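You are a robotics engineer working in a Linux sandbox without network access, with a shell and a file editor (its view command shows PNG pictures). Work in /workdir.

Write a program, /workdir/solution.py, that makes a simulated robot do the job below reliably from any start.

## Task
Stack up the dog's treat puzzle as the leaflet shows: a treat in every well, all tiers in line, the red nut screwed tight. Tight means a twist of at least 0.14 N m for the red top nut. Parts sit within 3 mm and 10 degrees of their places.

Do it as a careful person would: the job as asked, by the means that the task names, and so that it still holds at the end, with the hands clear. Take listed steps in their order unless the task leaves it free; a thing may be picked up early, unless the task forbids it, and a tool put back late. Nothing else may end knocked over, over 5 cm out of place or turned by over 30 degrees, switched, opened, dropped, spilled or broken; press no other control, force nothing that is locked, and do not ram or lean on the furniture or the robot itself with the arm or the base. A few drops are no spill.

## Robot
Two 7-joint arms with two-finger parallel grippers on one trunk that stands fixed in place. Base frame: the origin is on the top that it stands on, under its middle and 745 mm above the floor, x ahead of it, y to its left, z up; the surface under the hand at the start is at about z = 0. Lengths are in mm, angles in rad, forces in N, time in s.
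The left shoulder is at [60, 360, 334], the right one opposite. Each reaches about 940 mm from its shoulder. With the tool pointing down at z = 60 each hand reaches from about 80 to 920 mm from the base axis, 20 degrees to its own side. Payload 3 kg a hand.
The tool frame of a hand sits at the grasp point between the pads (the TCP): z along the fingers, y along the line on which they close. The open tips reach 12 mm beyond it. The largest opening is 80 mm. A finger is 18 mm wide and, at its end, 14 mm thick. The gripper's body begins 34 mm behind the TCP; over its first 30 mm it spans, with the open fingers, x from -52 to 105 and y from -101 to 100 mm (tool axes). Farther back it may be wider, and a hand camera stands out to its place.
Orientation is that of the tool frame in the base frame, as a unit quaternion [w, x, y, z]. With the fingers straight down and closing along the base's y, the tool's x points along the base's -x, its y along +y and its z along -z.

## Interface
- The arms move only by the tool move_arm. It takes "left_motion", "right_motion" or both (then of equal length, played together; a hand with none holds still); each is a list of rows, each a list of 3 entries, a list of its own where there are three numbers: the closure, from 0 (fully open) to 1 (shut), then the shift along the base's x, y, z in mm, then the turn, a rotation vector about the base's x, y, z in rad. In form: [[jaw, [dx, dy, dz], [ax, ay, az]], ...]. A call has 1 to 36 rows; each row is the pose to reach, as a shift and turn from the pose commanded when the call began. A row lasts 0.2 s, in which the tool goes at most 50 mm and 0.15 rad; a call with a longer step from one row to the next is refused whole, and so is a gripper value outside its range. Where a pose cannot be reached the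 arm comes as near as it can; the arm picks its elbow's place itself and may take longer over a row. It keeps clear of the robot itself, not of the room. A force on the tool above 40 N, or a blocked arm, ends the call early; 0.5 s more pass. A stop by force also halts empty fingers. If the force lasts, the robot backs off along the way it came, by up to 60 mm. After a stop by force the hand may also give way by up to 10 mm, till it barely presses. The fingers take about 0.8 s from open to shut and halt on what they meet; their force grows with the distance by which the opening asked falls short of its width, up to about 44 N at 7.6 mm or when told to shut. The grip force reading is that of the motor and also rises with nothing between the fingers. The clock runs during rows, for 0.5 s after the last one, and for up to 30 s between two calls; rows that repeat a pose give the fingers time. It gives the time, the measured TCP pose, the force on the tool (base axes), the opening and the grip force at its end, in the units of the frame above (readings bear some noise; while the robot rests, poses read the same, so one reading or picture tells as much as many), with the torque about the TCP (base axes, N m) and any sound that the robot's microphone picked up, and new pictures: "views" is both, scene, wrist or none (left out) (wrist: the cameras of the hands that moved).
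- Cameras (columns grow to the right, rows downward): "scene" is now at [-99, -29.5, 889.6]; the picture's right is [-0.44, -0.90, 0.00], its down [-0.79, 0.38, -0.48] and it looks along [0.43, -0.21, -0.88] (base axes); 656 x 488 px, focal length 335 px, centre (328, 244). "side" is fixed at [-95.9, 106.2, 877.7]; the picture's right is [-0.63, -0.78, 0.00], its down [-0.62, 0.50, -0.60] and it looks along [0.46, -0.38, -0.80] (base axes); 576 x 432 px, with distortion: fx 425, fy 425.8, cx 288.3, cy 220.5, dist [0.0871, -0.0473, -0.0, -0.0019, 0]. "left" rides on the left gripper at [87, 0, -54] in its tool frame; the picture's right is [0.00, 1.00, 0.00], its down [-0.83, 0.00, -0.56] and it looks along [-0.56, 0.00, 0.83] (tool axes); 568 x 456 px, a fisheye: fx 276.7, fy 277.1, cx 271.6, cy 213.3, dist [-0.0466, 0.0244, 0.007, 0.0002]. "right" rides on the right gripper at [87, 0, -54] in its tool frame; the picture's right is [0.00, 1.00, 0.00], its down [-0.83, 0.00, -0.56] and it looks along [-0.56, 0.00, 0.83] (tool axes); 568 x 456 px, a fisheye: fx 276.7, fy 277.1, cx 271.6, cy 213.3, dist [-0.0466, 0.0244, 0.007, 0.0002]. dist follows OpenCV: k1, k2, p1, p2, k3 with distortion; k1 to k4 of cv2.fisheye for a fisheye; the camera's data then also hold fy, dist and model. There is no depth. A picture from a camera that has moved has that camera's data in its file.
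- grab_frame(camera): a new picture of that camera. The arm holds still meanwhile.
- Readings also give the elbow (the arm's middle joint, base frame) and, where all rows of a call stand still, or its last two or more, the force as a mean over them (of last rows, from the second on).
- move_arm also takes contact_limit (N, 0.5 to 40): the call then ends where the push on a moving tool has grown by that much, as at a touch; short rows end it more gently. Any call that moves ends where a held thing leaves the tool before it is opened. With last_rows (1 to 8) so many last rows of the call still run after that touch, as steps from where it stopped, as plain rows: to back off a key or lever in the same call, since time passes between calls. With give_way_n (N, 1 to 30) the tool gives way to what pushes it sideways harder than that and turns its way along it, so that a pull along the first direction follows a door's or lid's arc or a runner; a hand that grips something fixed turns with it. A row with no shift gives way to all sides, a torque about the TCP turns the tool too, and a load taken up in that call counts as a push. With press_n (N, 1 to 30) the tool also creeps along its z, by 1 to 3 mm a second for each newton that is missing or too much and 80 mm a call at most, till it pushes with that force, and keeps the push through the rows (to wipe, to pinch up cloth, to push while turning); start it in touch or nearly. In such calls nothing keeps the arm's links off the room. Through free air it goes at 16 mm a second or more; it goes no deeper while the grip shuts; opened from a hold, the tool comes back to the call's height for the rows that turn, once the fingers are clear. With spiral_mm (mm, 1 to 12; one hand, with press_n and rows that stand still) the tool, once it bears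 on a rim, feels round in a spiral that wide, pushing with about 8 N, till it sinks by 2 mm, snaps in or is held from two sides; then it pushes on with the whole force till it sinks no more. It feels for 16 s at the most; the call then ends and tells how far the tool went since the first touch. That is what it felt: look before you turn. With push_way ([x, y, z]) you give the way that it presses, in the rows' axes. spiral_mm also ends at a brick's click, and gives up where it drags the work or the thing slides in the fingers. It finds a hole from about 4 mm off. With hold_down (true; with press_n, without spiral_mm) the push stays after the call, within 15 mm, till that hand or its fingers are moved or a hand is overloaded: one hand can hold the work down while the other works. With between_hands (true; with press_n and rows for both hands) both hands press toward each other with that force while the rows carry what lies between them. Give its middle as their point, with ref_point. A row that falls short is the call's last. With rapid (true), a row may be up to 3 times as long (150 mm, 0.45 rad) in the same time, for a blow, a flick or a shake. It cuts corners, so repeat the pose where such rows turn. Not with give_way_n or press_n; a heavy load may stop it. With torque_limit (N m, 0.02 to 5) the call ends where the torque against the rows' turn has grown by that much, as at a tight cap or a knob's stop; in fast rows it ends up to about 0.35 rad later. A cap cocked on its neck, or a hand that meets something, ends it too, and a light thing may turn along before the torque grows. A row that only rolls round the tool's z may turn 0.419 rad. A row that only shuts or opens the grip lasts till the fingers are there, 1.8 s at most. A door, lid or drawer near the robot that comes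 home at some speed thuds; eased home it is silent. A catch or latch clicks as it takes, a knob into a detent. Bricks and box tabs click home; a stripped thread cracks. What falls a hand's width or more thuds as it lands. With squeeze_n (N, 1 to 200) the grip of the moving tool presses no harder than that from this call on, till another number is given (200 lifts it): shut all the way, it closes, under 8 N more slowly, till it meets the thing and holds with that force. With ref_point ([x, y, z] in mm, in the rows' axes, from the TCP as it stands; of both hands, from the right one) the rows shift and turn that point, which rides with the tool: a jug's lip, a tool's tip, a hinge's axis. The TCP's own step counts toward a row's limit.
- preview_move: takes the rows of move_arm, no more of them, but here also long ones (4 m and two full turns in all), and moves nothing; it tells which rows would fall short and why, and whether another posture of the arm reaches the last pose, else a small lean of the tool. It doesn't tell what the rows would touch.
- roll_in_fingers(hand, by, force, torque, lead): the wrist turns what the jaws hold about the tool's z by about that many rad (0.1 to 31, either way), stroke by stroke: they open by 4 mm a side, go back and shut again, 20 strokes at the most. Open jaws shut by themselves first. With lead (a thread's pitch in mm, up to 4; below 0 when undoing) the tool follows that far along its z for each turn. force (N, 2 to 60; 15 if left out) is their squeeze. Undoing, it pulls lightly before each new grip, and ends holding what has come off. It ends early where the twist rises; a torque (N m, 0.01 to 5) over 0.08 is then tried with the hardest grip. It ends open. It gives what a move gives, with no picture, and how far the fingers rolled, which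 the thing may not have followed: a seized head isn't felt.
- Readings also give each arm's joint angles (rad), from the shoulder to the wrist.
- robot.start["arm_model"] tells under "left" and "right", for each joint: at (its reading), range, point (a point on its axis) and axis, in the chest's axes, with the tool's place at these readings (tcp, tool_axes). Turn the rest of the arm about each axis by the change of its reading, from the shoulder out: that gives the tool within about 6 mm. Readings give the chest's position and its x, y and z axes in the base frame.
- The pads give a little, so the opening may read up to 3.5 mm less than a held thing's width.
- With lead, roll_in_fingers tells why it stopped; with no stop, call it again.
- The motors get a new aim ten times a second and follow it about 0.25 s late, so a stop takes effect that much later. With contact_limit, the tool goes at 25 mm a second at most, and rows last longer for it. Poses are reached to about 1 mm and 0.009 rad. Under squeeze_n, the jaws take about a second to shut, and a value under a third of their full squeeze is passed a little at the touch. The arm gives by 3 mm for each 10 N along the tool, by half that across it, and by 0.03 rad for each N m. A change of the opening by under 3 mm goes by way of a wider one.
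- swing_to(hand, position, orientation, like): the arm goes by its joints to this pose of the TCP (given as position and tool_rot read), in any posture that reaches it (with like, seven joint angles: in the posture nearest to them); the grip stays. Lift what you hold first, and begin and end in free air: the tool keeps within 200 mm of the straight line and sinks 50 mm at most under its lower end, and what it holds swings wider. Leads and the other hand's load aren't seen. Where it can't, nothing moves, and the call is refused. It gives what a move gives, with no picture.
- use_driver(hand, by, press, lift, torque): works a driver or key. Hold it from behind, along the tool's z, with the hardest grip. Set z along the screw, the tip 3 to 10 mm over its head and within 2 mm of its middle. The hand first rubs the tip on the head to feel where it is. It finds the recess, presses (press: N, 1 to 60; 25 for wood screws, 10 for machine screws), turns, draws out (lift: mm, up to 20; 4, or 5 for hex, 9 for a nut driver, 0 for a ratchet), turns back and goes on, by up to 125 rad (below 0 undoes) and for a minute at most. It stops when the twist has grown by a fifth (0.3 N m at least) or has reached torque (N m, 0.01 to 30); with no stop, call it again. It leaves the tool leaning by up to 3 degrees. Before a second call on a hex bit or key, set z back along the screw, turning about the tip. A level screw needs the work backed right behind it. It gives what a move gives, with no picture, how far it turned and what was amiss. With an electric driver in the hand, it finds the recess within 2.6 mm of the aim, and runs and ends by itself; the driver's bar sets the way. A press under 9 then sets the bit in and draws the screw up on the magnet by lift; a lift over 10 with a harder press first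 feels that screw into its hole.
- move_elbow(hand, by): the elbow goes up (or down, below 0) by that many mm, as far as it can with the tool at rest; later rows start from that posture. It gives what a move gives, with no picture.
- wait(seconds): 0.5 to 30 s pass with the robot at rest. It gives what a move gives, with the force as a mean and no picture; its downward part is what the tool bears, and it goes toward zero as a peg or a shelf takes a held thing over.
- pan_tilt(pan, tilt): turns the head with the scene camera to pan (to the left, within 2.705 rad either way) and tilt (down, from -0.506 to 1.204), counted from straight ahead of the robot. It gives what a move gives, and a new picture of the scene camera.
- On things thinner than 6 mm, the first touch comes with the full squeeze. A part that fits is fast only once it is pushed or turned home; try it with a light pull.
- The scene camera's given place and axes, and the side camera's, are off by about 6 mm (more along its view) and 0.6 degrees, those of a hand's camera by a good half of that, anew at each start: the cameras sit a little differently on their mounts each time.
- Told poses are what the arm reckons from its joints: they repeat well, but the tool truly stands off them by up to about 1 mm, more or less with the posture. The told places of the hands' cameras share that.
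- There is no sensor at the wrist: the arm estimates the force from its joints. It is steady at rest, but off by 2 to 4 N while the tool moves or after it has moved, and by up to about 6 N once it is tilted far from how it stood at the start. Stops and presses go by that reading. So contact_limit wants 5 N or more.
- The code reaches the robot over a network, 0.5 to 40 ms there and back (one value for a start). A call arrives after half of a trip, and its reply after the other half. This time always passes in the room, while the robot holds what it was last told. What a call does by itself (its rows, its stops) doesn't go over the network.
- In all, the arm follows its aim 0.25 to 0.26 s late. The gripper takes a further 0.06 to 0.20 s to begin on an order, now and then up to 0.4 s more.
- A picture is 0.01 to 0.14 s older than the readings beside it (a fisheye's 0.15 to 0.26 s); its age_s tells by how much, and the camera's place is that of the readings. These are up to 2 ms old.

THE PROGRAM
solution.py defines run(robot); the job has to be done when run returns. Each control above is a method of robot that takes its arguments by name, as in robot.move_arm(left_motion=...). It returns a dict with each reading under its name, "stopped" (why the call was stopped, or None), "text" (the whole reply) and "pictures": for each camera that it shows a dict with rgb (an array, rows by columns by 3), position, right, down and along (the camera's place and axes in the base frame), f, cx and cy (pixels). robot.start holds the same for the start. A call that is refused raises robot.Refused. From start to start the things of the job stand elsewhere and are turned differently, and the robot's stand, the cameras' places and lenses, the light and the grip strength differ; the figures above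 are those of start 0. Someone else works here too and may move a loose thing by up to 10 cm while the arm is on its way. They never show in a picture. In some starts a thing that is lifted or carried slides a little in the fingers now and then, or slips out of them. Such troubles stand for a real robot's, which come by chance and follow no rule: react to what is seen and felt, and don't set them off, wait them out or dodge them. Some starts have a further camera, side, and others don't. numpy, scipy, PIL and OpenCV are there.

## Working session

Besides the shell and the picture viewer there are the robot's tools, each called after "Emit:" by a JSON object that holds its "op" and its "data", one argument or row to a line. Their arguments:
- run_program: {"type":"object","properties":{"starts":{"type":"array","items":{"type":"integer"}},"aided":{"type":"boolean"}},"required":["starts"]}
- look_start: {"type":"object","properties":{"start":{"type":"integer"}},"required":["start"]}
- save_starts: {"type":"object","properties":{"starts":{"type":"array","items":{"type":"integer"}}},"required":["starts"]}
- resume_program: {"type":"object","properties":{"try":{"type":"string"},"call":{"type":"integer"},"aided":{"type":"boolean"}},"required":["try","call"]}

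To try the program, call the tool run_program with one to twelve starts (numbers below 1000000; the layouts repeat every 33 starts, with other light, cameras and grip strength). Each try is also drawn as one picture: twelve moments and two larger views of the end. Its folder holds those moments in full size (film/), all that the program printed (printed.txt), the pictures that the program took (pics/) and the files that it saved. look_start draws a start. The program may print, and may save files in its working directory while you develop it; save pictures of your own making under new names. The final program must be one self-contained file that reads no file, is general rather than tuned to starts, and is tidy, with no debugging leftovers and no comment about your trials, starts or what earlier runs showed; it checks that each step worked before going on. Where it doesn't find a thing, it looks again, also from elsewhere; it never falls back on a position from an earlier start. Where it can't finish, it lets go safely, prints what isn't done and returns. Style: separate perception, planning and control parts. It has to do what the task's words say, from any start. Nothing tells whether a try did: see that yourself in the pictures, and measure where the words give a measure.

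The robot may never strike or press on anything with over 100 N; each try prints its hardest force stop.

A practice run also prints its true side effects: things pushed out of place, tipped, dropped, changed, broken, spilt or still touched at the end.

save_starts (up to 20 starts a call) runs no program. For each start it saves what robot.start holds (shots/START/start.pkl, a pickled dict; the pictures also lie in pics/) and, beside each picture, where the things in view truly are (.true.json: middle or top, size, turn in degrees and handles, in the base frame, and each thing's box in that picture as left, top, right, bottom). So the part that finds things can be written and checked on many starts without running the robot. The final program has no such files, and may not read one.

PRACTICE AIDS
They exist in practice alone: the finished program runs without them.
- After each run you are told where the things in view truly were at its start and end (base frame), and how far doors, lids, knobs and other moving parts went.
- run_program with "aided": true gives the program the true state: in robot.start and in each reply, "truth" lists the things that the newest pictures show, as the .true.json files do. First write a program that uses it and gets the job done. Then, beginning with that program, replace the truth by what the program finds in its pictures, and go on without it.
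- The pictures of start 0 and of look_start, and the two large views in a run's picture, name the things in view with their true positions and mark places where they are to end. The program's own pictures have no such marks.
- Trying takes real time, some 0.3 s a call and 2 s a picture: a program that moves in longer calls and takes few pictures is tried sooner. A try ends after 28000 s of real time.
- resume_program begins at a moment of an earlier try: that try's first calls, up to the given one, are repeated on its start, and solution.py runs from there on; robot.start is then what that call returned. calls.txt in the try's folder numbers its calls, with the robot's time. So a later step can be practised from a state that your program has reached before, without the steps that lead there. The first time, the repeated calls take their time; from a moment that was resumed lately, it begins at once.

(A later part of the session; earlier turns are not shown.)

```bash
cd /workdir; cat src/b_see.py
```

```text
# ======================================================================================
# Perception
# ======================================================================================

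def ramp(values, low, high):
    return np.clip((values - low) / (high - low), 0, 1)


class Unknown:
    """A pose to be fitted, with a first belief: its spread in shift and turn along given axes."""

    def __init__(self, pose, spread, axes=None):
        self.pose, self.belief = pose.copy(), pose.copy()
        self.spread = np.asarray(spread, float)
        self.axes = np.eye(3) if axes is None else axes

    def prior(self):
        """The belief's information matrix, and the step that would lead back to it."""
        axes = np.kron(np.eye(2), self.axes)
        back = np.r_[self.belief[:3, 3] - self.pose[:3, 3], turn_between(self.pose, self.belief)]
        return axes @ np.diag(self.spread ** -2) @ axes.T, back

    def step(self, change):
        self.pose = frame(turn(change[3:]) @ self.pose[:3, :3], self.pose[:3, 3] + change[:3])


class Camera:
    """What is learned of one camera: how it really sits on its mount, and its white."""

    def __init__(self):
        self.mount = Unknown(np.eye(4), (3, 3, 5, 0.006, 0.006, 0.006))
        self.white = None


class View:
    """One picture with its geometry, and colour layers that run from 0 to 1."""
    LENS_CIRCLE, HAND_ROW = 278, 378

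    def __init__(self, picture, camera, tool=None, opening=None):
        self.rgb, self.camera, self.tool = np.asarray(picture["rgb"]), camera, tool
        axes = np.array([picture["right"], picture["down"], picture["along"]], float).T
        self.told = frame(Rotation.from_matrix(axes).as_matrix(), picture["position"])
        self.focal = np.array([picture["f"], picture.get("fy", picture["f"])])
        self.centre = np.array([picture["cx"], picture["cy"]])
        self.fisheye = picture["dist"] if picture.get("model") == "fisheye" else None
        self.sway = Unknown(np.eye(4), (0.4, 0.4, 0.4, 0.001, 0.001, 0.001))  # of the arm, off its readings
        self.white, self.opening, self.layers = camera.white, opening, {}
        self.mask_hand()

    def mask_hand(self):
        self.clear = np.zeros(self.rgb.shape[:2], np.uint8)
        self.clear[2:-2, 2:-2] = 1
        if self.tool is not None:
            rows, columns = np.indices(self.clear.shape)
            x, y = columns - self.centre[0], rows - self.centre[1]
            self.clear[(np.hypot(x, y) > self.LENS_CIRCLE) | (rows > self.HAND_ROW - x * x / 900)] = 0
            for corners in box_corners(hand_boxes(self.opening)[:4]):
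                self.blot(self.clear, carry(self.tool, corners))

    @property
    def pose(self):
        return self.told @ self.camera.mount.pose @ self.sway.pose

    def project(self, points):
        local = carry(inverse(self.pose), points)
        if self.fisheye is None:
            return local[..., :2] / np.maximum(local[..., 2:], 1.0) * self.focal + self.centre
        off_axis = np.maximum(np.hypot(local[..., 0], local[..., 1]), 1e-9)
        angle = np.arctan2(off_axis, local[..., 2])
        bent = angle * np.polyval([*self.fisheye[::-1], 1], np.minimum(angle, 1.3) ** 2)
        return local[..., :2] * (bent / off_axis)[..., None] * self.focal + self.centre

    def blot(self, mask, points):
        """Sets a mask to 0 over the outline of a convex thing."""
        pixels = np.clip(self.project(points), -5000, 5000).round().astype(np.int32)
        cv2.fillConvexPoly(mask, cv2.convexHull(pixels), 0)

    def without(self, solids):
        """A copy in which these (prism, pose) pairs are masked out."""
        view = copy.copy(self)
        view.clear = self.clear.copy()
        for shape, pose in solids:
            self.blot(view.clear, carry(pose, shape.rims()))
        return view

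    @staticmethod
    def read(image, pixels, smooth=True):
        flat = np.clip(pixels, -9, 9999).reshape(-1, pixels.shape[-2], 2).astype(np.float32)
        values = cv2.remap(image, flat, None, cv2.INTER_LINEAR if smooth else cv2.INTER_NEAREST)
        return values.reshape(pixels.shape[:-1] + image.shape[2:])

    def sees(self, points):
        return self.read(self.clear, self.project(points), smooth=False) > 0

    def balance(self, board=None):
        """Takes white from the board, or else from what is brightest in the picture."""
        if board is None:
            colours = self.rgb[self.clear > 0][::7].astype(float)
        else:
            points = carry(board, np.mgrid[-295:296:8, -140:141:8, :1].reshape(3, -1).T)
            pixels = self.project(points)[self.sees(points)]
            count, _ = np.histogramdd(pixels, (36, 30), ((0, 660), (0, 490)))
            colours = self.read(self.rgb, pixels).astype(float) if (count > 0).sum() > 40 else np.zeros((0, 3))
        colours = colours[np.ptp(np.log(colours + 5), axis=1) < 0.4]
        if len(colours) > 30:
            brightness = colours.min(1)
            low, high = np.percentile(brightness, (70, 95) if board is None else (45, 90))
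            self.white = self.camera.white = np.median(colours[(brightness >= low) & (brightness <= high)], 0)
            self.layers.clear()

    def layer(self, name):
        if not self.layers:
            self.layers.update(colour_layers(self.rgb, self.white))
        return self.layers[name]


def colour_layers(rgb, white):
    """How much each pixel looks like each thing. Wood, treats and the orange tier share their hue,
    and are told apart by how red they are for their brightness."""
    colour = rgb.astype(np.float32) / np.float32(white)
    logs = np.log(cv2.GaussianBlur(colour, (0, 0), 0.8) + 0.04)
    red, yellow, light = logs[..., 0] - logs[..., 1], logs[..., 1] - logs[..., 2], logs.mean(2)
    hue, strength = np.degrees(np.arctan2(yellow, red)), np.hypot(red, yellow)

    def hued(middle, width, least):
        return ramp(np.abs(wrap(hue - middle, 360)), width + 5, width - 5) * ramp(strength, 0.6 * least, 1.4 * least)

    over_wood = red - np.interp(light, (-1.5, -0.7, -0.3, 0.1), (0.36, 0.28, 0.21, 0.09))
    over_treat = red - np.interp(light, (-1.5, -0.8, -0.4, 0.0), (0.68, 0.50, 0.32, 0.10))
    warm = hued(47, 19, 0.25) * ramp(over_wood, 0.03, 0.19)
    grey = ramp(strength, 0.24, 0.12)
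    layers = {
        "colour": colour, "light": light, "shade": -light,
        "teal": hued(180, 35, 0.25), "purple": hued(-60, 28, 0.18), "yellow": hued(84, 13, 0.5),
        "red": hued(6, 18, 0.5), "treat": warm, "orange": warm * ramp(over_treat, -0.12, 0.1),
        "wood": hued(55, 22, 0.2) * (1 - warm), "pale": grey * ramp(light, -1.0, -0.6),
        "dark": ramp(strength, 0.4, 0.25) * ramp(light, -0.3, -0.8),
    }
    return {name: layer.astype(np.float32) for name, layer in layers.items()}


# ---- fitting outlines ----

class Body(Unknown):
    """A rigid thing to be fitted: (prism, its place in the thing, colour layer) for each piece."""

    def __init__(self, pieces, pose, spread, axes=None, views=None):
        super().__init__(pose, spread, axes)
        self.pieces, self.views = pieces, views
        self.quality, self.seen = 0.0, 0.0


def prism_edges(shape, pose, eye, layer, spacing):
    """(layer, points, tangents, outward directions) for the edges of a prism that an eye sees.
    Across each edge, going outward, the layer's value falls."""
    eye = carry(inverse(pose), eye)
    points, normals = shape.outline(spacing)
    tangents = np.cross(UP, normals)
    profile = shape.profile()
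    slopes = [(0, -1), *[(z1 - z0, in1 - in0) for (in0, z0), (in1, z1) in zip(profile, profile[1:])], (0, 1)]
    faces = [unit(normals * out + UP * up) for out, up in slopes]
    edges = []
    for (inset, z), below, above in zip(profile, faces, faces[1:]):
        rim = points - normals * inset + UP * z
        outline = (((eye - rim) * below).sum(1) > 0) != (((eye - rim) * above).sum(1) > 0)
        edges.append((layer, rim[outline], tangents[outline], (below + above)[outline]))
    if not shape.half and np.hypot(*eye[:2]) > shape.radius:
        foot, top = (z for inset, z in profile if not inset)
        zs = np.arange(foot + 1.5, top - 1, spacing)
        for way in (1, -1):
            normal = about_z(np.arctan2(eye[1], eye[0]) + way * np.arccos(shape.radius / np.hypot(*eye[:2])))[:, 0]
            line = normal * shape.radius + np.outer(zs, UP)
            edges.append((layer, line, 0 * line + UP, 0 * line + normal))
    if eye[2] > shape.height / 2:
        for x, radius in shape.openings:
            ring, normals = Prism(0, radius, 0).outline(spacing)
            edges.append(("shade", ring + (x, 0, shape.height / 2), np.cross(UP, normals), normals))
    axes = pose[:3, :3].T
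    return [(name, carry(pose, where), along @ axes, out @ axes) for name, where, along, out in edges if len(where)]


def find_edges(view, layer, points, tangents, outward, search):
    """Looks across predicted edges. For those in sight it gives the points, how the picture
    position answers to their shift, the distance to the edge found (px), and its strength."""
    both = view.project(points + np.vstack([np.zeros(3), np.eye(3)])[:, None] * 0.5)
    pixels, slopes = both[0], (both[1:] - both[0]).transpose(1, 2, 0) * 2
    along = unit(np.einsum("nij,nj->ni", slopes, tangents))
    normals = along[:, ::-1] * (1, -1)
    answer = np.einsum("ni,nij->nj", normals, slopes)
    sign = np.where((answer * outward).sum(1) < 0, -1.0, 1.0)[:, None]
    normals, answer = normals * sign, answer * sign
    offsets = np.arange(-search - 3, search + 3.1, 0.5)
    lines = pixels[:, None] + offsets[:, None] * normals[:, None]
    clear = view.read(view.clear, lines, smooth=False) > 0
    seen = clear[:, np.abs(offsets) <= 2].all(1)
    if not seen.any():
        return points[:0], answer[:0], offsets[:0], offsets[:0]
    lines, clear = lines[seen], clear[seen]
    values = view.read(view.layer(layer), lines)
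    fall = np.clip(np.roll(values, 5, 1) - np.roll(values, -5, 1), 0, 1)
    colours = np.sqrt(view.read(view.layer("colour"), lines))
    change = np.linalg.norm(gaussian_filter1d(colours, 1.8, axis=1, order=1), axis=2)
    score = change * np.minimum(fall, 0.4) * clear * (np.abs(offsets) <= search)
    best = np.clip((score / (1 + (offsets / search) ** 2)).argmax(1), 1, len(offsets) - 2)
    rows = np.arange(len(best))
    before, at, after = (change[rows, best + k] for k in (-1, 0, 1))
    nudge = np.clip((after - before) / np.maximum(2 * (2 * at - before - after), 1e-6), -1, 1) * 0.5
    strength = ramp(fall[rows, best], 0.08, 0.35) * (score[rows, best] > 0)
    return points[seen], answer[seen], offsets[best] + nudge, strength


def fit(bodies, views, searches=(8, 5, 3, 2), cameras=False):
    """Moves bodies, and the cameras too if asked, till their edges lie on those in the pictures."""
    unknowns = list(bodies)
    if cameras:
        unknowns += [*{view.camera.mount for view in views}, *(view.sway for view in views)]
    slots = {unknown: slice(6 * k, 6 * k + 6) for k, unknown in enumerate(unknowns)}
    for search in searches:
        information, pull = np.zeros((6 * len(unknowns),) * 2), np.zeros(6 * len(unknowns))
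        for body in bodies:
            agreeing = expected = seen = 0.0
            for view in body.views or views:
                eye = view.pose[:3, 3]
                spacing = max(2.0, np.linalg.norm(body.pose[:3, 3] - eye) / 85)
                for shape, place, layer in body.pieces:
                    wide = 3 if shape.half > 100 else 1
                    for name, *edge in prism_edges(shape, body.pose @ place, eye, layer, spacing * wide):
                        points, answer, distance, strength = find_edges(view, name, *edge, search)
                        weight = strength / (1 + (distance / (0.2 + 0.3 * search)) ** 2) ** 1.5
                        rows = np.zeros((len(points), len(pull)))
                        rows[:, slots[body]] = np.c_[answer, np.cross(points - body.pose[:3, 3], answer)]
                        if cameras:
                            axes = view.told[:3, :3]
                            rows[:, slots[view.camera.mount]] = rows[:, slots[view.sway]] = -np.c_[
                                answer @ axes, np.cross(points - eye, answer) @ axes]
                        information += rows.T @ (rows * weight[:, None]) * 0.5
                        pull += rows.T @ (weight * distance) * 0.5
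                        agreeing += (strength * np.exp(-(distance / 1.3) ** 2)).sum()
                        expected, seen = expected + len(edge[0]), seen + len(points)
            body.quality, body.seen = agreeing / max(seen, 12), seen / max(expected, 1)
        for unknown in unknowns:
            slot, (prior, back) = slots[unknown], unknown.prior()
            information[slot, slot] += prior
            pull[slot] += prior @ back
        change = np.linalg.solve(information, pull)
        for unknown in unknowns:
            unknown.step(change[slots[unknown]])


LYING = (30, 30, 0.1, 0.001, 0.001, 0.5)  # the spread of a thing that lies flat on a known surface


def board_body(pose):
    return Body([(BOARD, shift(z=-BOARD.height / 2), "pale")], pose, LYING)


def leaflet_body(pose):
    return Body([(SHEET, SHEET_PLACE, "pale")], pose, LYING)


def base_body(pose, bare=True):
    wells = [(BOSS, BASE[1][1], "dark")] if bare else []
    return Body([(PLATE, BASE[0][1], "dark")] + wells, pose, LYING)


def part_body(kind, pose, spread=LYING, axes=None):
    return Body([(SHAPES[kind], np.eye(4), kind)], pose, spread, axes)


# ---- searching from above ----

class Plan:
    """A raster over the table, onto which pictures are laid as if seen from straight above."""

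    def __init__(self, centre, reach, step):
        self.step = step
        offsets = np.arange(-reach, reach + step, step, dtype=float)
        xs, ys = np.meshgrid(centre[0] + offsets, centre[1] + offsets)
        self.points = np.stack([xs, ys, 0 * xs], -1)

    def lay(self, views, layer, heights, masks=None):
        """The mean of a layer over the views, at the given heights; near views count for more."""
        points = self.points + np.multiply.outer(heights, UP)
        total, weights = 0.0, 1e-3
        for k, view in enumerate(views):
            pixels = view.project(points)
            weight = view.read(view.clear if masks is None else masks[k], pixels, smooth=False)
            weight = weight * (300 / np.linalg.norm(points - view.pose[:3, 3], axis=-1)) ** 3
            total, weights = total + weight * view.read(view.layer(layer), pixels), weights + weight
        return (total / weights).astype(np.float32)

    def match(self, image, zones, reach, yaws):
        """For each cell the best score of a pattern over the yaws, and that yaw. zones gives
        (weight, mask) pairs for points in the pattern's frame."""
        offsets = np.arange(-(reach // self.step), reach // self.step + 1) * self.step
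        xs, ys = np.meshgrid(offsets, offsets)
        scores = []
        for yaw in yaws:
            local = np.stack([xs, ys, 0 * xs], -1) @ about_z(yaw)
            kernel = sum(weight * mask / mask.sum() for weight, mask in zones(local))
            scores.append(cv2.filter2D(image, -1, kernel.astype(np.float32), borderType=cv2.BORDER_CONSTANT))
        return np.max(scores, 0), np.asarray(yaws)[np.argmax(scores, 0)]

    def peaks(self, match, least, count=1):
        """(score, level pose at z = 0) of the best matches."""
        score, yaw = match
        cells = np.argwhere((score == maximum_filter(score, int(22 / self.step) | 1)) & (score > least))
        cells = sorted(map(tuple, cells), key=lambda cell: -score[cell])[:count]
        return [(score[cell], level(*self.points[cell], yaw[cell])) for cell in cells]

    def find(self, image, shape, ring, least, count=1, allowed=True):
        """Where an image is high inside a shape's outline and low in a ring round it."""
        def zones(local):
            outside = shape.outside(local)
            return (1, outside < -1), (-1, (outside > 4) & (outside < 4 + ring))

        reach = np.hypot(shape.half, shape.half_across) + shape.radius + ring + 4
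        turns = int(np.clip(shape.half / 1.7, 1, 60))
        score, yaw = self.match(image, zones, reach, np.arange(turns) * np.pi / turns)
        return self.peaks((score * allowed, yaw), least, count)


def find_stage(view):
    """The board, the base and the leaflet, roughly, from a picture of the head camera; or None."""
    view.balance()
    eye, axis = view.pose[:3, 3], view.pose[:3, 2]
    plan = Plan(eye + axis * min(eye[2] / max(-axis[2], 0.1), 1100), 750, 5)

    def laid(layer):
        return plan.lay([view], layer, BOARD.height)

    found = plan.find(laid("pale") - 1.5 * laid("wood"), BOARD, 22, 0.8)
    if not found:
        return None
    board = shift(z=BOARD.height) @ found[0][1]
    view.balance(board)
    off_board = BOARD.outside(carry(inverse(board), plan.points))
    bases = plan.find(plan.lay([view], "dark", BOARD.height + 15), PLATE, 20, 0.4, allowed=off_board < -45)

    def lower_edge(local):
        x, y = np.abs(local[..., 0]) - LEAFLET_WIDTH / 2, local[..., 1]
        return ((1, (x < -5) & (y > 4) & (y < 40)), (-1, (x < 0) & (y < -2) & (y > -20)),
                *[(-0.5, (x > 12) & (x < 40) & (np.abs(y - 2) < 14) & (local[..., 0] * side > 0)) for side in (1, -1)])

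    paper = (plan.lay([view], "pale", 0.0) - plan.lay([view], "wood", 0.0)) * (off_board > 4)
    facing = np.arctan2(axis[1], axis[0]) - np.pi / 2
    edges = plan.match(paper, lower_edge, 260, facing + np.radians(np.arange(-100, 101, 2)))
    leaflets = [(score + 2 * printed(view, pose), pose) for score, pose in plan.peaks(edges, 1.0, 60)]
    if not bases or not leaflets:
        return None
    return World(board, shift(z=BOARD.height) @ bases[0][1], max(leaflets, key=lambda pair: pair[0])[1])


def printed(view, leaflet):
    """How much of the sheet's face is covered with print, if the leaflet stands at this pose."""
    patch = np.mgrid[-45:46:6, -35:36:6, :1].reshape(3, -1).T
    middles = np.mgrid[-150:151:100, -100:61:80, :1].reshape(3, -1).T
    points = carry(leaflet @ SHEET_PLACE, middles[:, None] + patch)
    light = view.read(view.layer("light"), view.project(points))
    return ramp(np.median(np.abs(np.diff(light)), axis=1), 0.01, 0.05).mean()


def settle_stage(world, views):
    """Fits the board, the base and the leaflet in the hands' pictures, and with them how the
    cameras sit. Returns whether the base was found."""
    for view in views:
        view.balance(world.board)
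    board, base, leaflet = board_body(world.board), base_body(world.base), leaflet_body(world.leaflet)
    fit([board, base, leaflet], views, (30, 22, 15, 10, 7))
    world.board, world.base, world.leaflet = board.pose, base.pose, leaflet.pose
    parts = [part_body(part.kind, part.pose, spread_of(part.pose))
             for part in find_parts(world, views) if part.shape.half]
    fit([board, base, *parts], views, (7, 5, 4, 3, 2, 2), cameras=True)
    fit([leaflet], views)
    for view in views:
        view.mask_hand()
    world.board, world.base, world.leaflet = board.pose, base.pose, leaflet.pose
    return base.quality > 0.3


def spread_of(pose):
    return LYING if tilt_of(pose) < 0.02 else (30, 30, 3, 0.1, 0.1, 0.5)


def open_ground(world, view):
    """A mask of the pixels in which a loose part may show."""
    strip = Prism(LEAFLET_WIDTH / 14, 0, 1, half_across=SHEET.half_across)
    sheet = [(strip, world.leaflet @ SHEET_PLACE @ shift(k * LEAFLET_WIDTH / 7)) for k in range(-3, 4)]
    return view.without(sheet + [(part.shape, part.pose) for part in world.parts if part.seated]).clear


def lowered(world, shape, pose):
    """The pose moved up or down till the part rests on the board or the table."""
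    skin = carry(pose, shape.skin(3))
    return shift(z=-(skin[:, 2] - world.ground(skin)).min()) @ pose


def examine(world, kind, guess, views):
    """The best fit of a part near a guess: flat, leaning on the board's edge or on its side."""
    shape = SHAPES[kind]
    x, y = guess[:2, 3]
    outline = carry(guess, shape.outline(4)[0])
    on_board = world.off_board(outline) < 0
    tries = []
    for height in {BOARD.height * on_board.any(), BOARD.height * (world.off_board(guess[:3, 3]) < 6)}:
        tries.append((0.08, part_body(kind, level(x, y, height + shape.height / 2, yaw_of(guess)))))
    if np.abs(world.off_board(outline)).min() < 8:
        middle, steps = guess[:3, 3], np.eye(3)[:2]
        outward = unit(np.r_[world.off_board(middle + steps) - world.off_board(middle - steps), 0])
        for angle in (0.12, 0.28) if shape.half else (0.42, 0.6):
            pose = frame(turn(np.cross(UP, outward) * angle) @ about_z(yaw_of(guess)), (x, y, 0))
            spread = (30, 30, 3, 0.1, 0.1, 0.5) if shape.half else (30, 30, 1, 0.08, 0.03, 0.5)
            axes = np.stack([np.cross(UP, outward), -outward, UP], 1)
            tries.append((0.0, part_body(kind, lowered(world, shape, pose), spread, axes)))
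    if not shape.half:
        for yaw in np.arange(6) * np.pi / 6:
            pose = frame(about_z(yaw) @ about_y(np.pi / 2), (x, y, world.ground(guess[:3, 3]) + shape.radius))
            tries.append((0.0, part_body(kind, pose)))
    for _, body in tries:
        fit([body], views, (9, 6, 4, 3, 2) if shape.half else (6, 4, 3, 2))
    return max(tries, key=lambda pair: pair[1].quality * (1 + pair[0]))[1]


def find_parts(world, views):
    """Loose parts that these pictures show and that the world still lacks."""
    plan = Plan(world.board[:2, 3], 560, 2.5)
    masks = [open_ground(world, view) for view in views]
    ground = world.ground(plan.points)
    found = []
    for kind in ("teal", "orange", "purple", "yellow", "red", "treat"):
        shape, wanted = SHAPES[kind], world.lacking(kind)
        if wanted <= 0:
            continue
        image = plan.lay(views, kind, ground + shape.height * 0.65, masks)
        free = np.ones(image.shape, bool)
        for part in found + world.parts:
            free &= part.shape.outside(carry(inverse(part.pose), plan.points)) > 5
        sights = [view.without(world.solids() + [(part.shape, part.pose) for part in found]) for view in views]
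        bodies = [examine(world, kind, guess, best_views(sights, guess))
                  for _, guess in plan.find(image, shape, 8, 0.2, 2 * wanted, free)]
        for body in sorted(bodies, key=lambda body: -body.quality):
            alone = all(apart(body.pose, part.pose) > 14 for part in found + world.loose())
            if wanted and alone and body.quality > 0.3:
                found.append(Part(kind, body.pose, views=best_views(sights, body.pose)))
                wanted -= 1
    return found


def best_views(views, pose, count=4):
    """The nearest views that show a place."""
    around = pose[:3, 3] + np.array([(0, 0, 10), (9, 0, 10), (-9, 0, 10), (0, 9, 10), (0, -9, 10)])
    showing = [view for view in views if view.sees(around).mean() > 0.5]
    return sorted(showing, key=lambda view: np.linalg.norm(view.pose[:3, 3] - pose[:3, 3]))[:count]


# ---- following things while the job goes on ----

def follow_parts(world, view, target=None):
    """Refits the loose parts near the camera, and looks for those that are not where they were.
    A target that is not found any more is struck off."""
    missing = []
    for part in world.loose():
        if part is not target and np.linalg.norm(part.pose[:3, 3] - view.pose[:3, 3]) > 300:
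            continue
        sight = view.without(world.solids(but=part))
        body = part_body(part.kind, part.pose, spread_of(part.pose))
        fit([body], [sight], (12, 8, 5, 3, 2))
        if body.seen < 0.4 and part is not target:
            continue
        if body.quality < 0.25:
            missing.append(part)
            continue
        part.views = [sight] + part.views[:2] * int(apart(body.pose, part.pose) < 5)
        if part is target:
            body = examine(world, part.kind, body.pose, part.views)
        else:
            fit([body], part.views, (3, 2))
        part.pose = body.pose
    if missing:
        world.parts = [part for part in world.parts if part not in missing]
        world.parts += find_parts(world, [view])
        for part in missing:
            if part is not target and world.lacking(part.kind) > (target in missing and part.kind == target.kind):
                world.parts.append(part)


def follow_stack(world, view):
    """Refits the base from its plate and from the top of the stack. Returns whether it was seen."""
    slab = world.top_slab()
    shape, layer = (slab.shape, slab.kind) if slab else (PLATE, "dark")
    for searches in ((6, 4, 3, 2, 2), (14, 10, 6, 4, 3, 2, 2)):
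        post = world.solids()[2:4]
        base = base_body(world.base, bare=slab is None)
        base.views = [view.without(post + [solid for solid in world.solids()[4:] if solid[0].half])]
        top = base
        if slab:
            top = part_body(slab.kind, slab.pose)
            top.views = [view.without(post)]
        fit([*{base, top}], [], searches)
        if top.quality > 0.3 and top.seen > 0.2:
            yaw = yaw_of(base.pose if base.quality > 0.3 and base.seen > 0.25 else world.base)
            world.move_base(level(*top.pose[:2, 3], world.base[2, 3], yaw))
            if slab:
                slab.pose = top.pose
            return True
        plan = Plan(world.base[:2, 3], 260, 2.5)
        height = slab.pose[2, 3] + shape.height / 2 if slab else BOARD.height + 15
        found = plan.find(plan.lay([view], layer, height), shape, 10, 0.35)
        if not found:
            break
        yaw = yaw_of(world.base) + wrap(yaw_of(found[0][1]) - yaw_of(world.base), np.pi)
        world.move_base(level(*found[0][1][:2, 3], world.base[2, 3], yaw))
    return False


def fit_held(part, view, in_hand):
    """How a part really sits between the fingers, or None if the picture does not tell."""
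    spread = (6, 0.3, 3, 0.005, 0.1, 0.005)
    body = part_body(part.kind, view.tool @ in_hand, spread, view.tool[:3, :3])
    fit([body], [view], (25, 16, 10, 6, 4, 3, 2))
    return inverse(view.tool) @ body.pose if body.quality > 0.3 else None


def fit_treat_in_well(world, view, seat):
    """The pose of the treat that lies in a well, or None."""
    body = Body([(TREAT, np.eye(4), "light")], seat, (4, 4, 0.1, 0.001, 0.001, 0.001))
    fit([body], [view], (7, 5, 3, 2))
    return body.pose if body.quality > 0.3 else None
```

```bash
cd /workdir; cat src/d_control.py; cat runs/019_start4/printed.txt; cat runs/019_start10/printed.txt; cat runs/019_start31/printed.txt; ls runs/01[4-8]*/log.pkl -la
```

```text
# ======================================================================================
# Control
# ======================================================================================

class Setback(Exception):
    """A step went wrong in a way that another try may mend."""


class Hands:
    """The robot's controls and readings, in terms of poses."""
    ROW_TIME = 0.2

    def __init__(self, robot):
        self.robot, self.readings = robot, dict(robot.start)
        self.cameras = {name: Camera() for name in ("scene", *HANDS)}
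        self.jaws = dict.fromkeys(HANDS, 0.0)

    def call(self, control, **arguments):
        reply = getattr(self.robot, control)(**arguments)
        self.readings.update(reply)
        return reply

    def tool(self, hand):
        w, x, y, z = self.readings[f"{hand}_tool_rot"]
        return frame(Rotation.from_quat((x, y, z, w)).as_matrix(), self.readings[f"{hand}_position"])

    def posture(self, hand):
        return np.array(self.readings[f"{hand}_joint angles"])

    def opening(self, hand):
        return self.readings[f"{hand}_opening"]

    def play(self, hand, steps, **options):
        """Plays rows of (shift, turn). Returns whether they ran to their end."""
        rows = [[self.jaws[hand], list(map(float, way)), list(map(float, turning))] for way, turning in steps]
        return not self.call("move_arm", **{f"{hand}_motion": rows}, **options)["stopped"]

    def move(self, hand, goal, speed=120.0, **options):
        """Goes straight to a pose. Returns whether it got there."""
        start = self.tool(hand)
        way, turning = (goal - start)[:3, 3], turn_between(start, goal)
        count = int(min(max(np.linalg.norm(way) / (speed * self.ROW_TIME), np.linalg.norm(turning) / 0.12), 35)) + 1
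        self.play(hand, [(way * k / count, turning * k / count) for k in range(1, count + 1)], **options)
        return np.linalg.norm((goal - self.tool(hand))[:3, 3]) < 3.5

    def stand(self, hand, rows=1, **options):
        return self.play(hand, [(np.zeros(3), np.zeros(3))] * rows, **options)

    def open(self, hand, opening):
        self.jaws[hand] = float(max(0.0, 1 - opening / FULL_OPENING))
        self.stand(hand)

    def shut(self, hand, squeeze):
        self.jaws[hand] = 1.0
        self.stand(hand, 2, squeeze_n=squeeze)

    def swing(self, hand, tool, posture):
        x, y, z, w = Rotation.from_matrix(tool[:3, :3]).as_quat().tolist()
        reply = self.call("swing_to", hand=hand, position=tool[:3, 3].tolist(), orientation=[w, x, y, z],
                          like=posture.tolist())
        return not reply["stopped"]

    def picture(self, hand):
        self.call("wait", seconds=0.5)
        picture = self.call("grab_frame", camera=hand)["pictures"][hand]
        return View(picture, self.cameras[hand], self.tool(hand), self.opening(hand))

    def head_pictures(self):
        """The head camera's first picture, then others from a sweep of the head."""
        yield View(self.robot.start["pictures"]["scene"], self.cameras["scene"])
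        for pan, tilt in ((-0.5, 1.0), (0.0, 1.0), (-1.0, 1.0), (0.5, 1.0), (1.0, 1.0)):
            yield View(self.call("pan_tilt", pan=pan, tilt=tilt)["pictures"]["scene"], self.cameras["scene"])


class Job:
    """Works through the leaflet, and checks each step before the next."""
    TRIES = 12
    TOUCH = 9.0  # N
    TIGHT = 0.22  # N m
    OVERVIEWS = {"right": ((230, -20), (110, -170), (40, 0)), "left": ((-40, -120), (-10, 20), (-230, -20))}

    def __init__(self, robot):
        self.hands = Hands(robot)
        self.world = self.planner = None
        self.busy = "left"
        self.steps = leaflet_steps()

    def work(self):
        self.survey()
        while self.steps:
            self.persist(self.do_step, self.steps[0])
            self.steps.pop(0)

    def persist(self, action, *arguments):
        for tries_left in reversed(range(self.TRIES)):
            try:
                if action(*arguments):
                    return
            except (Setback, self.hands.robot.Refused) as setback:
                if not tries_left:
                    raise Setback(setback) from None
                print(f"Trying again: {setback}")
        raise Setback("no try succeeded")

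    def finish(self):
        """Lays down what is still held, takes the hands away, and tells what is left to do."""
        for action in (self.lay_down, *[lambda hand=hand: self.park(hand) for hand in HANDS]):
            try:
                if self.planner:
                    action()
            except (Setback, self.hands.robot.Refused) as setback:
                print(f"While clearing up: {setback}")
        if self.steps:
            print("Not done:", ", ".join(TITLES[step.kind] for step in self.steps))
        else:
            print("The puzzle is stacked and its nut is tight.")

    # ---- getting about ----

    def park(self, hand):
        if np.abs(self.hands.posture(hand) - PARKED[hand]).max() > 0.25:
            self.swing(hand, PARKED[hand])

    def travel(self, hand, posture):
        self.park(other_hand(hand))
        self.busy = hand
        self.swing(hand, posture)

    def swing(self, hand, goal):
        hands, arm = self.hands, self.planner.arms[hand]
        load = self.world.load if self.world.load and self.world.load.hand == hand else None
        boxes = hand_boxes(hands.opening(hand))
        if load:
            boxes = np.vstack([boxes, load_boxes(load.part.shape, load.in_hand)])
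        refused = []
        for _ in range(4):
            route = self.planner.route(hand, hands.posture(hand), goal, boxes, hands.posture(other_hand(hand)), refused)
            if route is None:
                break
            try:
                for swinging, posture in route:
                    tool = arm.chain(posture)[0]
                    arrived = hands.swing(hand, tool, posture) if swinging else hands.move(hand, tool, speed=180)
                    if load:
                        self.check_hold()
                    if not arrived:
                        break
                else:
                    return
                break
            except hands.robot.Refused:
                refused.append((hands.posture(hand), posture))
        self.planner.banned.append((hand, arm.chain(goal)[0]))
        raise Setback(f"the {hand} arm finds no way to its goal")

    def rise(self, hand, top):
        """Goes back to the top of a way down."""
        self.hands.move(hand, top)

    # ---- looking ----

    def look_at(self, hand, point, distance, sides, pitches=(34, 17, 0)):
        """A picture of a point from another side than those used so far; a list of one view or none."""
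        for _ in range(3):
            reach = self.planner.viewpoint(hand, point, distance, sides, pitches)
            if reach is None:
                break
            try:
                self.travel(hand, reach.posture)
            except Setback:
                continue
            sides.append(yaw_of(reach.poses[0]) + np.pi)
            return [self.hands.picture(hand)]
        return []

    def overviews(self, hand):
        sides = []
        return [view for x, y in self.OVERVIEWS[hand]
                for view in self.look_at(hand, carry(self.world.board, (x, y, 0)), 310, sides)]

    def survey(self):
        for head_view in self.hands.head_pictures():
            self.world = find_stage(head_view)
            if self.world is None:
                continue
            self.planner = Planner(self.hands.robot.start, self.world)
            views = []
            for hand in self.OVERVIEWS:
                views += self.overviews(hand)
                sides = []
                for _ in range(2):
                    views += self.look_at(hand, self.world.base[:3, 3] + UP * BOSS_TOP, 215, sides, (0,))
            if settle_stage(self.world, views):
                self.world.parts = find_parts(self.world, views)
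                return
        raise Setback("the board with the puzzle's base was not found")

    def search(self, kind):
        """Looks over the table, place by place, till a part of this kind turns up."""
        world = self.world
        spots = [carry(world.board, (x, y, 0)) for x in (-300, -100, 100, 300) for y in (-170, 60)]
        start = self.hands.tool(self.busy)[:3, 3]
        sides = []
        for spot in sorted(spots, key=lambda spot: np.linalg.norm(spot - start)) * 2:
            for hand in (self.busy, other_hand(self.busy)):
                views = self.look_at(hand, spot, 260, sides[-2:])
                if views:
                    sides.append(yaw_of(views[0].tool) + np.pi)
                    follow_stack(world, views[0])
                    follow_parts(world, views[0])
                    world.parts += find_parts(world, views)
                    break
            if world.loose(kind):
                return
        raise Setback(f"no {TITLES[kind]} is to be seen")

    # ---- picking ----

    def do_step(self, step):
        """One move toward a step. Returns whether the step is done."""
        world, planner = self.world, self.planner
        if world.load is None:
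            if not world.loose(step.kind):
                self.search(step.kind)
            parts = world.loose(step.kind)
            pick = planner.pick(step, self.busy)
            drag = pick is None and SHAPES[step.kind].half and planner.drag(parts[0], self.busy)
            if drag:
                self.drag(parts[0], *drag)
                return False
            pick = pick or planner.clearing_pick(parts, self.busy)
            if pick is None:
                raise Setback(f"the {TITLES[step.kind]} cannot be gripped where it lies")
            if not self.take(pick):
                return False
            if not pick.to_seat:
                self.lay_down(step)
                return False
        if world.load.part.kind != step.kind:
            self.lay_down()
            return False
        return self.seat(step)

    def take(self, pick):
        """Grips a part and lifts it. Returns False if a close look calls for another plan."""
        hands, world, part, grip, hand = self.hands, self.world, pick.part, pick.grip, pick.reach.hand
        self.travel(hand, pick.reach.posture)
        hands.open(hand, grip.opening)
        for distance in (24.0, 0.0):
            before, top = part.pose, pick.reach.poses[0]
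            follow_parts(world, hands.picture(hand), part)
            if part not in world.parts or not self.planner.adjust(pick, before):
                self.rise(hand, top)
                return False
            options = {} if distance else {"contact_limit": self.TOUCH}
            if not hands.move(hand, backed(grip.tool, distance), **options):
                self.rise(hand, top)
                self.planner.banned.append((hand, grip.tool))
                raise Setback(f"the hand could not get down to the {TITLES[part.kind]}")
        hands.shut(hand, HANDLING[part.shape].squeeze)
        in_hand = grip.in_hand.copy()
        in_hand[[0, 2], 3] = (inverse(hands.tool(hand)) @ part.pose)[[0, 2], 3]
        world.parts.remove(part)
        world.load = Load(hand, part, in_hand)
        self.rise(hand, pick.reach.poses[0])
        self.check_hold()
        return True

    def drag(self, part, reach, way):
        """Draws a slab along with the fingertips on its top."""
        hands, hand = self.hands, reach.hand
        self.travel(hand, reach.posture)
        hands.open(hand, DRAG_OPENING)
        before = part.pose
        follow_parts(self.world, hands.picture(hand), part)
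        if part not in self.world.parts or apart(before, part.pose) > 10:
            return
        touch = shift(*(part.pose - before)[:3, 3]) @ reach.poses[-1]
        hands.move(hand, backed(touch, 10))
        hands.move(hand, backed(touch, -4), contact_limit=6)
        hands.stand(hand, 3, press_n=8)
        hands.move(hand, shift(*way) @ hands.tool(hand), speed=30, press_n=8)
        self.rise(hand, backed(hands.tool(hand), HOVER))
        part.pose, part.views = shift(*way) @ part.pose, []
        follow_parts(self.world, hands.picture(hand), part)

    def check_hold(self):
        load = self.world.load
        if self.hands.opening(load.hand) < 9:
            self.world.load = None
            raise Setback(f"the {TITLES[load.part.kind]} is not between the fingers")

    def look_with_load(self):
        """Refits the load and the stack from a new picture. Returns whether the stack was seen."""
        load = self.world.load
        view = self.hands.picture(load.hand)
        self.check_hold()
        in_hand = fit_held(load.part, view, load.in_hand)
        if in_hand is not None:
            load.in_hand = in_hand
        return view.without([(load.part.shape, view.tool @ load.in_hand)])

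    def let_go(self, pose, seated):
        load, self.world.load = self.world.load, None
        self.hands.open(load.hand, 2 * load.part.shape.radius + 10)
        load.part.pose, load.part.seated, load.part.views = pose, seated, []
        self.world.parts.append(load.part)

    def lay_down(self, step=None):
        """Puts the load on a free spot of the board, from which a step can be done if one is given."""
        if self.world.load is None:
            return
        hands, load, hand = self.hands, self.world.load, self.world.load.hand
        self.look_with_load()
        reach = step and step.kind == load.part.kind and self.planner.laying(hand, load.part, load.in_hand, step)
        reach = reach or self.planner.laying(hand, load.part, load.in_hand)
        if reach is None:
            raise Setback(f"there is no room to lay down the {TITLES[load.part.kind]}")
        self.travel(hand, reach.posture)
        follow_parts(self.world, self.look_with_load())
        hands.move(hand, raised(reach.poses[-1], 10))
        hands.move(hand, reach.poses[-1], contact_limit=6)
        self.check_hold()
        held = hands.tool(hand) @ load.in_hand
        self.let_go(level(*held[:2, 3], BOARD.height + load.part.shape.height / 2, yaw_of(held)), False)
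        self.rise(hand, reach.poses[0])

    # ---- placing ----

    def way_to_seat(self, step, near=None):
        load = self.world.load
        reach = self.planner.placing(load.hand, load.part, step, load.in_hand, near)
        if reach is None:
            title = TITLES[step.kind]
            if near is not None:
                self.rise(load.hand, at_height(near, self.world.base[2, 3] + POST_TOP + 45))
            self.lay_down(step)
            raise Setback(f"the {title} needs another grip")
        return reach

    def seat(self, step):
        """Brings the load to its place on the stack. Returns whether it is there."""
        hands, world, load, hand = self.hands, self.world, self.world.load, self.world.load.hand
        reach = self.way_to_seat(step)
        self.travel(hand, self.planner.lookout(reach, load.part) if load.part.shape.half else reach.posture)
        before = world.base
        if not follow_stack(world, self.look_with_load()):
            raise Setback("the stack is not to be seen")
        if apart(before, world.base) > 15:
            return False
        reach = self.way_to_seat(step, near=reach.poses[0])
        if load.part.shape is TREAT:
            return self.fill_well(step, reach)
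        hands.move(hand, reach.poses[0])
        return self.screw_on(step, reach) if load.part.shape is NUT else self.thread_on(step, reach)

    def fill_well(self, step, reach):
        hands, world, part, hand = self.hands, self.world, self.world.load.part, self.world.load.hand
        top = reach.poses[0]
        hands.move(hand, raised(reach.poses[-1], 16))
        follow_stack(world, self.look_with_load())
        tool = self.way_to_seat(step, near=reach.poses[-1]).poses[-1]
        hands.move(hand, raised(tool, 10))
        if not hands.move(hand, tool, contact_limit=7):
            self.rise(hand, top)
            raise Setback("the treat did not go into its well")
        self.check_hold()
        self.let_go(world.seat(step), True)
        self.rise(hand, raised(tool, HOVER))
        view = hands.picture(hand)
        follow_stack(world, view)
        fit_treat_in_well(world, view, world.seat(step))
        return True

    def thread_on(self, step, reach):
        """Slides a tier or the cover down the post."""
        hands, world, part, hand = self.hands, self.world, self.world.load.part, self.world.load.hand
        top, tool = reach.poses
        for _ in range(4):
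            here = hands.tool(hand)
            hands.move(hand, at_height(here, tool[2, 3] - 1.5), contact_limit=14)
            self.check_hold()
            if hands.tool(hand)[2, 3] < tool[2, 3] + 2.5:
                break
            hands.stand(hand, 3, press_n=8, spiral_mm=5)
        else:
            self.rise(hand, at_height(hands.tool(hand), top[2, 3]))
            raise Setback(f"the {TITLES[part.kind]} did not slide down the post")
        self.let_go(world.seat(step), True)
        self.rise(hand, at_height(hands.tool(hand), top[2, 3] + 20))
        follow_stack(world, hands.picture(hand))
        return True

    def screw_on(self, step, reach):
        hands, world, hand = self.hands, self.world, self.world.load.hand
        top, tool = reach.poses
        hands.move(hand, raised(tool, 6), contact_limit=7)
        self.check_hold()
        for _ in range(14):
            reply = hands.call("roll_in_fingers", hand=hand, by=6.0, force=15, torque=self.TIGHT, lead=NUT_PITCH)
            if reply["stopped"]:
                break
        self.let_go(world.seat(step), True)
        self.rise(hand, raised(hands.tool(hand), 70))
        follow_stack(world, hands.picture(hand))
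        return True


def run(robot):
    job = Job(robot)
    try:
        job.work()
    except (Setback, robot.Refused) as setback:
        print(f"Giving up: {setback}")
    job.finish()
32 t54 survey 13 parts; mounts [-0.5 2.4 -0.2] [1.3 -3.1 -4.6]
43 t78 take treat l [418.6 -185.7 17.5] tilt 0  
55 t92   seat treat True true off [2.9 2.1 0.5] tilt 0
67 t108 take treat l [205.8 79.9 7.5] tilt 0  
79 t119   seat treat True true off [-3.5 2.8 0.5] tilt 0
90 t134 take teal r [653.5 -461.6 17.7] tilt 8  
   !91 swing_to stopped (right hand): the held thing left the tool; the commanded pose is now the measured one
Trying again: the teal tier is not between the fingers
104 t155 take teal r [697.7 -449.4 11.4] tilt 0  
113 t169   seat teal True true off [0.0 0.0 0.0] tilt 0 yaw 0
124 t185 take treat l [498.2 -181.5 17.5] tilt 0  
136 t198   seat treat True true off [3.6 2.8 0.5] tilt 0
147 t216 take treat l [261.7 -353.4 7.5] tilt 0  
162 t234   seat treat True true off [-4.9 1.4 0.5] tilt 0
173 t251 take orange l [324.1 12.2 21.1] tilt 0  
   !174 swing_to stopped (left hand): the held thing left the tool; the commanded pose is now the measured one
Trying again: the orange tier is not between the fingers
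187 t268 take orange l [334.4 -20.0 21.2] tilt 0  
   !193 move_arm stopped in row 3 (left hand): it sank and bears again, or is held from two sides; the commanded pose is now th
   !195 move_arm stopped in row 3 (left hand): it sank and bears again, or is held from two sides; the commanded pose is now th
   !197 move_arm stopped in row 3 (left hand): it sank and bears again, or is held from two sides; the commanded pose is now th
   !199 move_arm stopped in row 3 (left hand): it sank and bears again, or is held from two sides; the commanded pose is now th
Trying again: the orange tier did not slide down the post
211 t326   seat orange True true off [0.0 0.0 0.0] tilt 0 yaw 1
224 t342 take treat l [71.7 -169.8 7.5] tilt 0  
239 t358   seat treat True true off [3.6 -1.4 0.5] tilt 0
250 t376 take treat r [537.1 -511.0 17.5] tilt 0  
262 t386   seat treat True true off [-3.5 -4.2 0.5] tilt 0
271 t398 take purple l [203.8 -55.3 21.0] tilt 0 REPLAN 
284 t414 take purple l [232.0 -134.1 21.1] tilt 0  
294 t427   seat purple True true off [0.7 -0.7 0.0] tilt 0 yaw 0
305 t442 take treat r [378.2 -462.1 7.5] tilt 0  
317 t452   seat treat True true off [-2.8 -0.7 0.5] tilt 0
328 t470 take treat l [167.2 -273.0 7.5] tilt 0  RELAY
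350 t498 take treat l [449.1 -173.3 17.5] tilt 0  
363 t513   seat treat True true off [-6.3 -1.4 -0.5] tilt 0
374 t530 take yellow r [551.6 -304.8 17.1] tilt 0  
383 t540   seat yellow True true off [0.7 0.7 0.0] tilt 0 yaw 0
394 t555 take red l [384.4 -108.3 21.3] tilt 0  
   !407 roll_in_fingers the twist at the wrist rose to the torque asked for
411 t768   seat red True true off [0.0 0.0 0.8] tilt 0
The puzzle is stacked and its nut is tight.
real 1339 s; cpu 37 calls 413
32 t55 survey 13 parts; mounts [3.1 2.6 -0.5] [1.0 3.4 -5.5]
42 t83 take treat l [357.2 -138.0 17.5] tilt 0  
Trying again: the treat did not go into its well
Trying again: the treat did not go into its well
73 t116   seat treat True true off [33.3 22.6 -3.5] tilt 0
84 t134 take treat r [414.0 -442.8 17.5] tilt 0  
98 t148   seat treat True true off [-3.5 -2.8 0.5] tilt 0
108 t162 take teal r [677.9 -406.6 17.5] tilt 14  RELAY
128 t185 take teal r [335.2 -87.2 21.0] tilt 0  
137 t199   seat teal True true off [0.0 0.0 0.0] tilt 0 yaw 0
147 t213 take treat r [643.7 -309.7 17.5] tilt 0  
159 t225   seat treat True true off [-4.2 -2.1 0.5] tilt 0
169 t239 take treat r [425.2 -494.8 7.5] tilt 0  
182 t251   seat treat True true off [-3.5 -2.8 0.5] tilt 0
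215 t294 take orange l [497.7 -159.5 21.3] tilt 0  
   !221 move_arm stopped in row 3 (left hand): it sank and bears again, or is held from two sides; the commanded pose is now th
228 t332   seat orange True true off [0.7 0.7 0.0] tilt 0 yaw 3
239 t348 take treat r [337.4 -425.3 7.5] tilt 0  
251 t358   seat treat True true off [-1.4 -0.7 0.5] tilt 0
256 t367 take treat r [590.8 -489.6 7.5] tilt 0 REPLAN RELAY
266 t382 take treat r [592.1 -489.4 7.5] tilt 0  
278 t393   seat treat True true off [-2.8 -4.9 0.5] tilt 0
289 t409 take purple l [218.5 -41.6 21.4] tilt 0  
298 t425   seat purple True true off [0.0 0.0 0.0] tilt 0 yaw 0
309 t442 take treat l [125.6 -242.8 7.5] tilt 0  RELAY
331 t471 take treat l [452.4 -174.0 17.5] tilt 0  
343 t485   seat treat True true off [6.4 0.0 0.5] tilt 0
354 t501 take treat l [184.3 -306.7 7.5] tilt 0  RELAY
376 t530 take treat l [453.9 -173.2 17.5] tilt 0  
Trying again: the treat did not go into its well
Trying again: the treat did not go into its well
Trying again: the treat did not go into its well
Trying again: the treat did not go into its well
Trying again: the treat did not go into its well
Trying again: the treat did not go into its well
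Trying again: the treat did not go into its well
463 t606   seat treat True true off [-2.1 -1.4 4.5] tilt 90
474 t622 take yellow r [552.4 -303.9 17.0] tilt 0  
483 t634   seat yellow True true off [0.0 0.0 3.0] tilt 3 yaw 0
493 t647 take red r [609.9 -355.5 21.3] tilt 0  
   !505 roll_in_fingers the twist at the wrist rose to the torque asked for
509 t858   seat red True true off [0.0 0.0 1.8] tilt 0
The puzzle is stacked and its nut is tight.
real 1598 s; cpu 51 calls 511
33 t61 survey 13 parts; mounts [-0.1 0.1 -0.8] [1.5 -2.7 1.2]
43 t85 take treat l [381.5 -149.9 17.5] tilt 0  
56 t100   seat treat True true off [4.3 2.1 0.5] tilt 0
Trying again: the left arm finds no way to its goal
71 t122 take treat l [218.7 -182.0 17.5] tilt 0  
84 t138   seat treat True true off [-4.9 2.8 0.5] tilt 0
95 t154 take teal r [567.5 -509.6 21.0] tilt 8  
104 t167   seat teal True true off [0.0 0.0 0.0] tilt 0 yaw 0
114 t179 take treat r [494.1 -350.6 17.5] tilt 0  
126 t189   seat treat True true off [-6.3 -2.8 0.5] tilt 0
138 t208 take treat l [387.7 -420.9 17.5] tilt 0  
152 t221   seat treat True true off [-4.2 2.1 0.5] tilt 0
163 t234 take orange l [319.3 -71.5 21.4] tilt 0  
172 t247   seat orange True true off [0.7 -0.7 0.0] tilt 0 yaw 0
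178 t254 take treat l [323.7 -383.9 12.0] tilt 90 REPLAN 
real 373 s; cpu 21 calls 187
Traceback (most recent call last):
  File "solution.py", line 1922, in run
    try: _run(r)
         ~~~~^^^
  File "solution.py", line 1850, in run
    job.work()
    ~~~~~~~~^^
  File "solution.py", line 1529, in work
    self.persist(self.do_step, self.steps[0])
    ~~~~~~~~~~~~^^^^^^^^^^^^^^^^^^^^^^^^^^^^^
  File "solution.py", line 1535, in persist
    if action(*arguments):
       ~~~~~~^^^^^^^^^^^^
  File "solution.py", line 1672, in do_step
    if not self.take(pick):
           ~~~~~~~~~^^^^^^
  File "solution.py", line 1886, in h
    o=g(self,*a,**k); after(self,o,*a); return o
                      ~~~~~^^^^^^^^^^^
  File "solution.py", line 1889, in took
    print(f'{len(r.log)-1} t{r.clock:.0f} take {pick.part.kind} {pick.reach.hand[0]} {f(pick.part.pose[:3,3])} tilt {np.degrees(tilt_of(pick.part.pose)):.0f}','' if o else 'REPLAN','' if pick.to_seat else 'RELAY')
                                                                 ^^^^^^^^^^^^^^^
AttributeError: 'NoneType' object has no attribute 'hand'
-rw-r--r-- 1 agent agent 11344817 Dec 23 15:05 runs/014_start1/log.pkl
-rw-r--r-- 1 agent agent 12132728 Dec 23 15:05 runs/014_start16/log.pkl
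-rw-r--r-- 1 agent agent 12133999 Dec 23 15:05 runs/014_start20/log.pkl
-rw-r--r-- 1 agent agent 11345303 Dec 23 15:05 runs/014_start21/log.pkl
-rw-r--r-- 1 agent agent 12142162 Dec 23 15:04 runs/014_start22/log.pkl
-rw-r--r-- 1 agent agent 10560954 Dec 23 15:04 runs/014_start29/log.pkl
-rw-r--r-- 1 agent agent 12927621 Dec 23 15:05 runs/014_start3/log.pkl
-rw-r--r-- 1 agent agent 12132578 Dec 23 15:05 runs/014_start32/log.pkl
-rw-r--r-- 1 agent agent 11363625 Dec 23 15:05 runs/014_start6/log.pkl
-rw-r--r-- 1 agent agent  9783696 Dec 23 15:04 runs/014_start9/log.pkl
```

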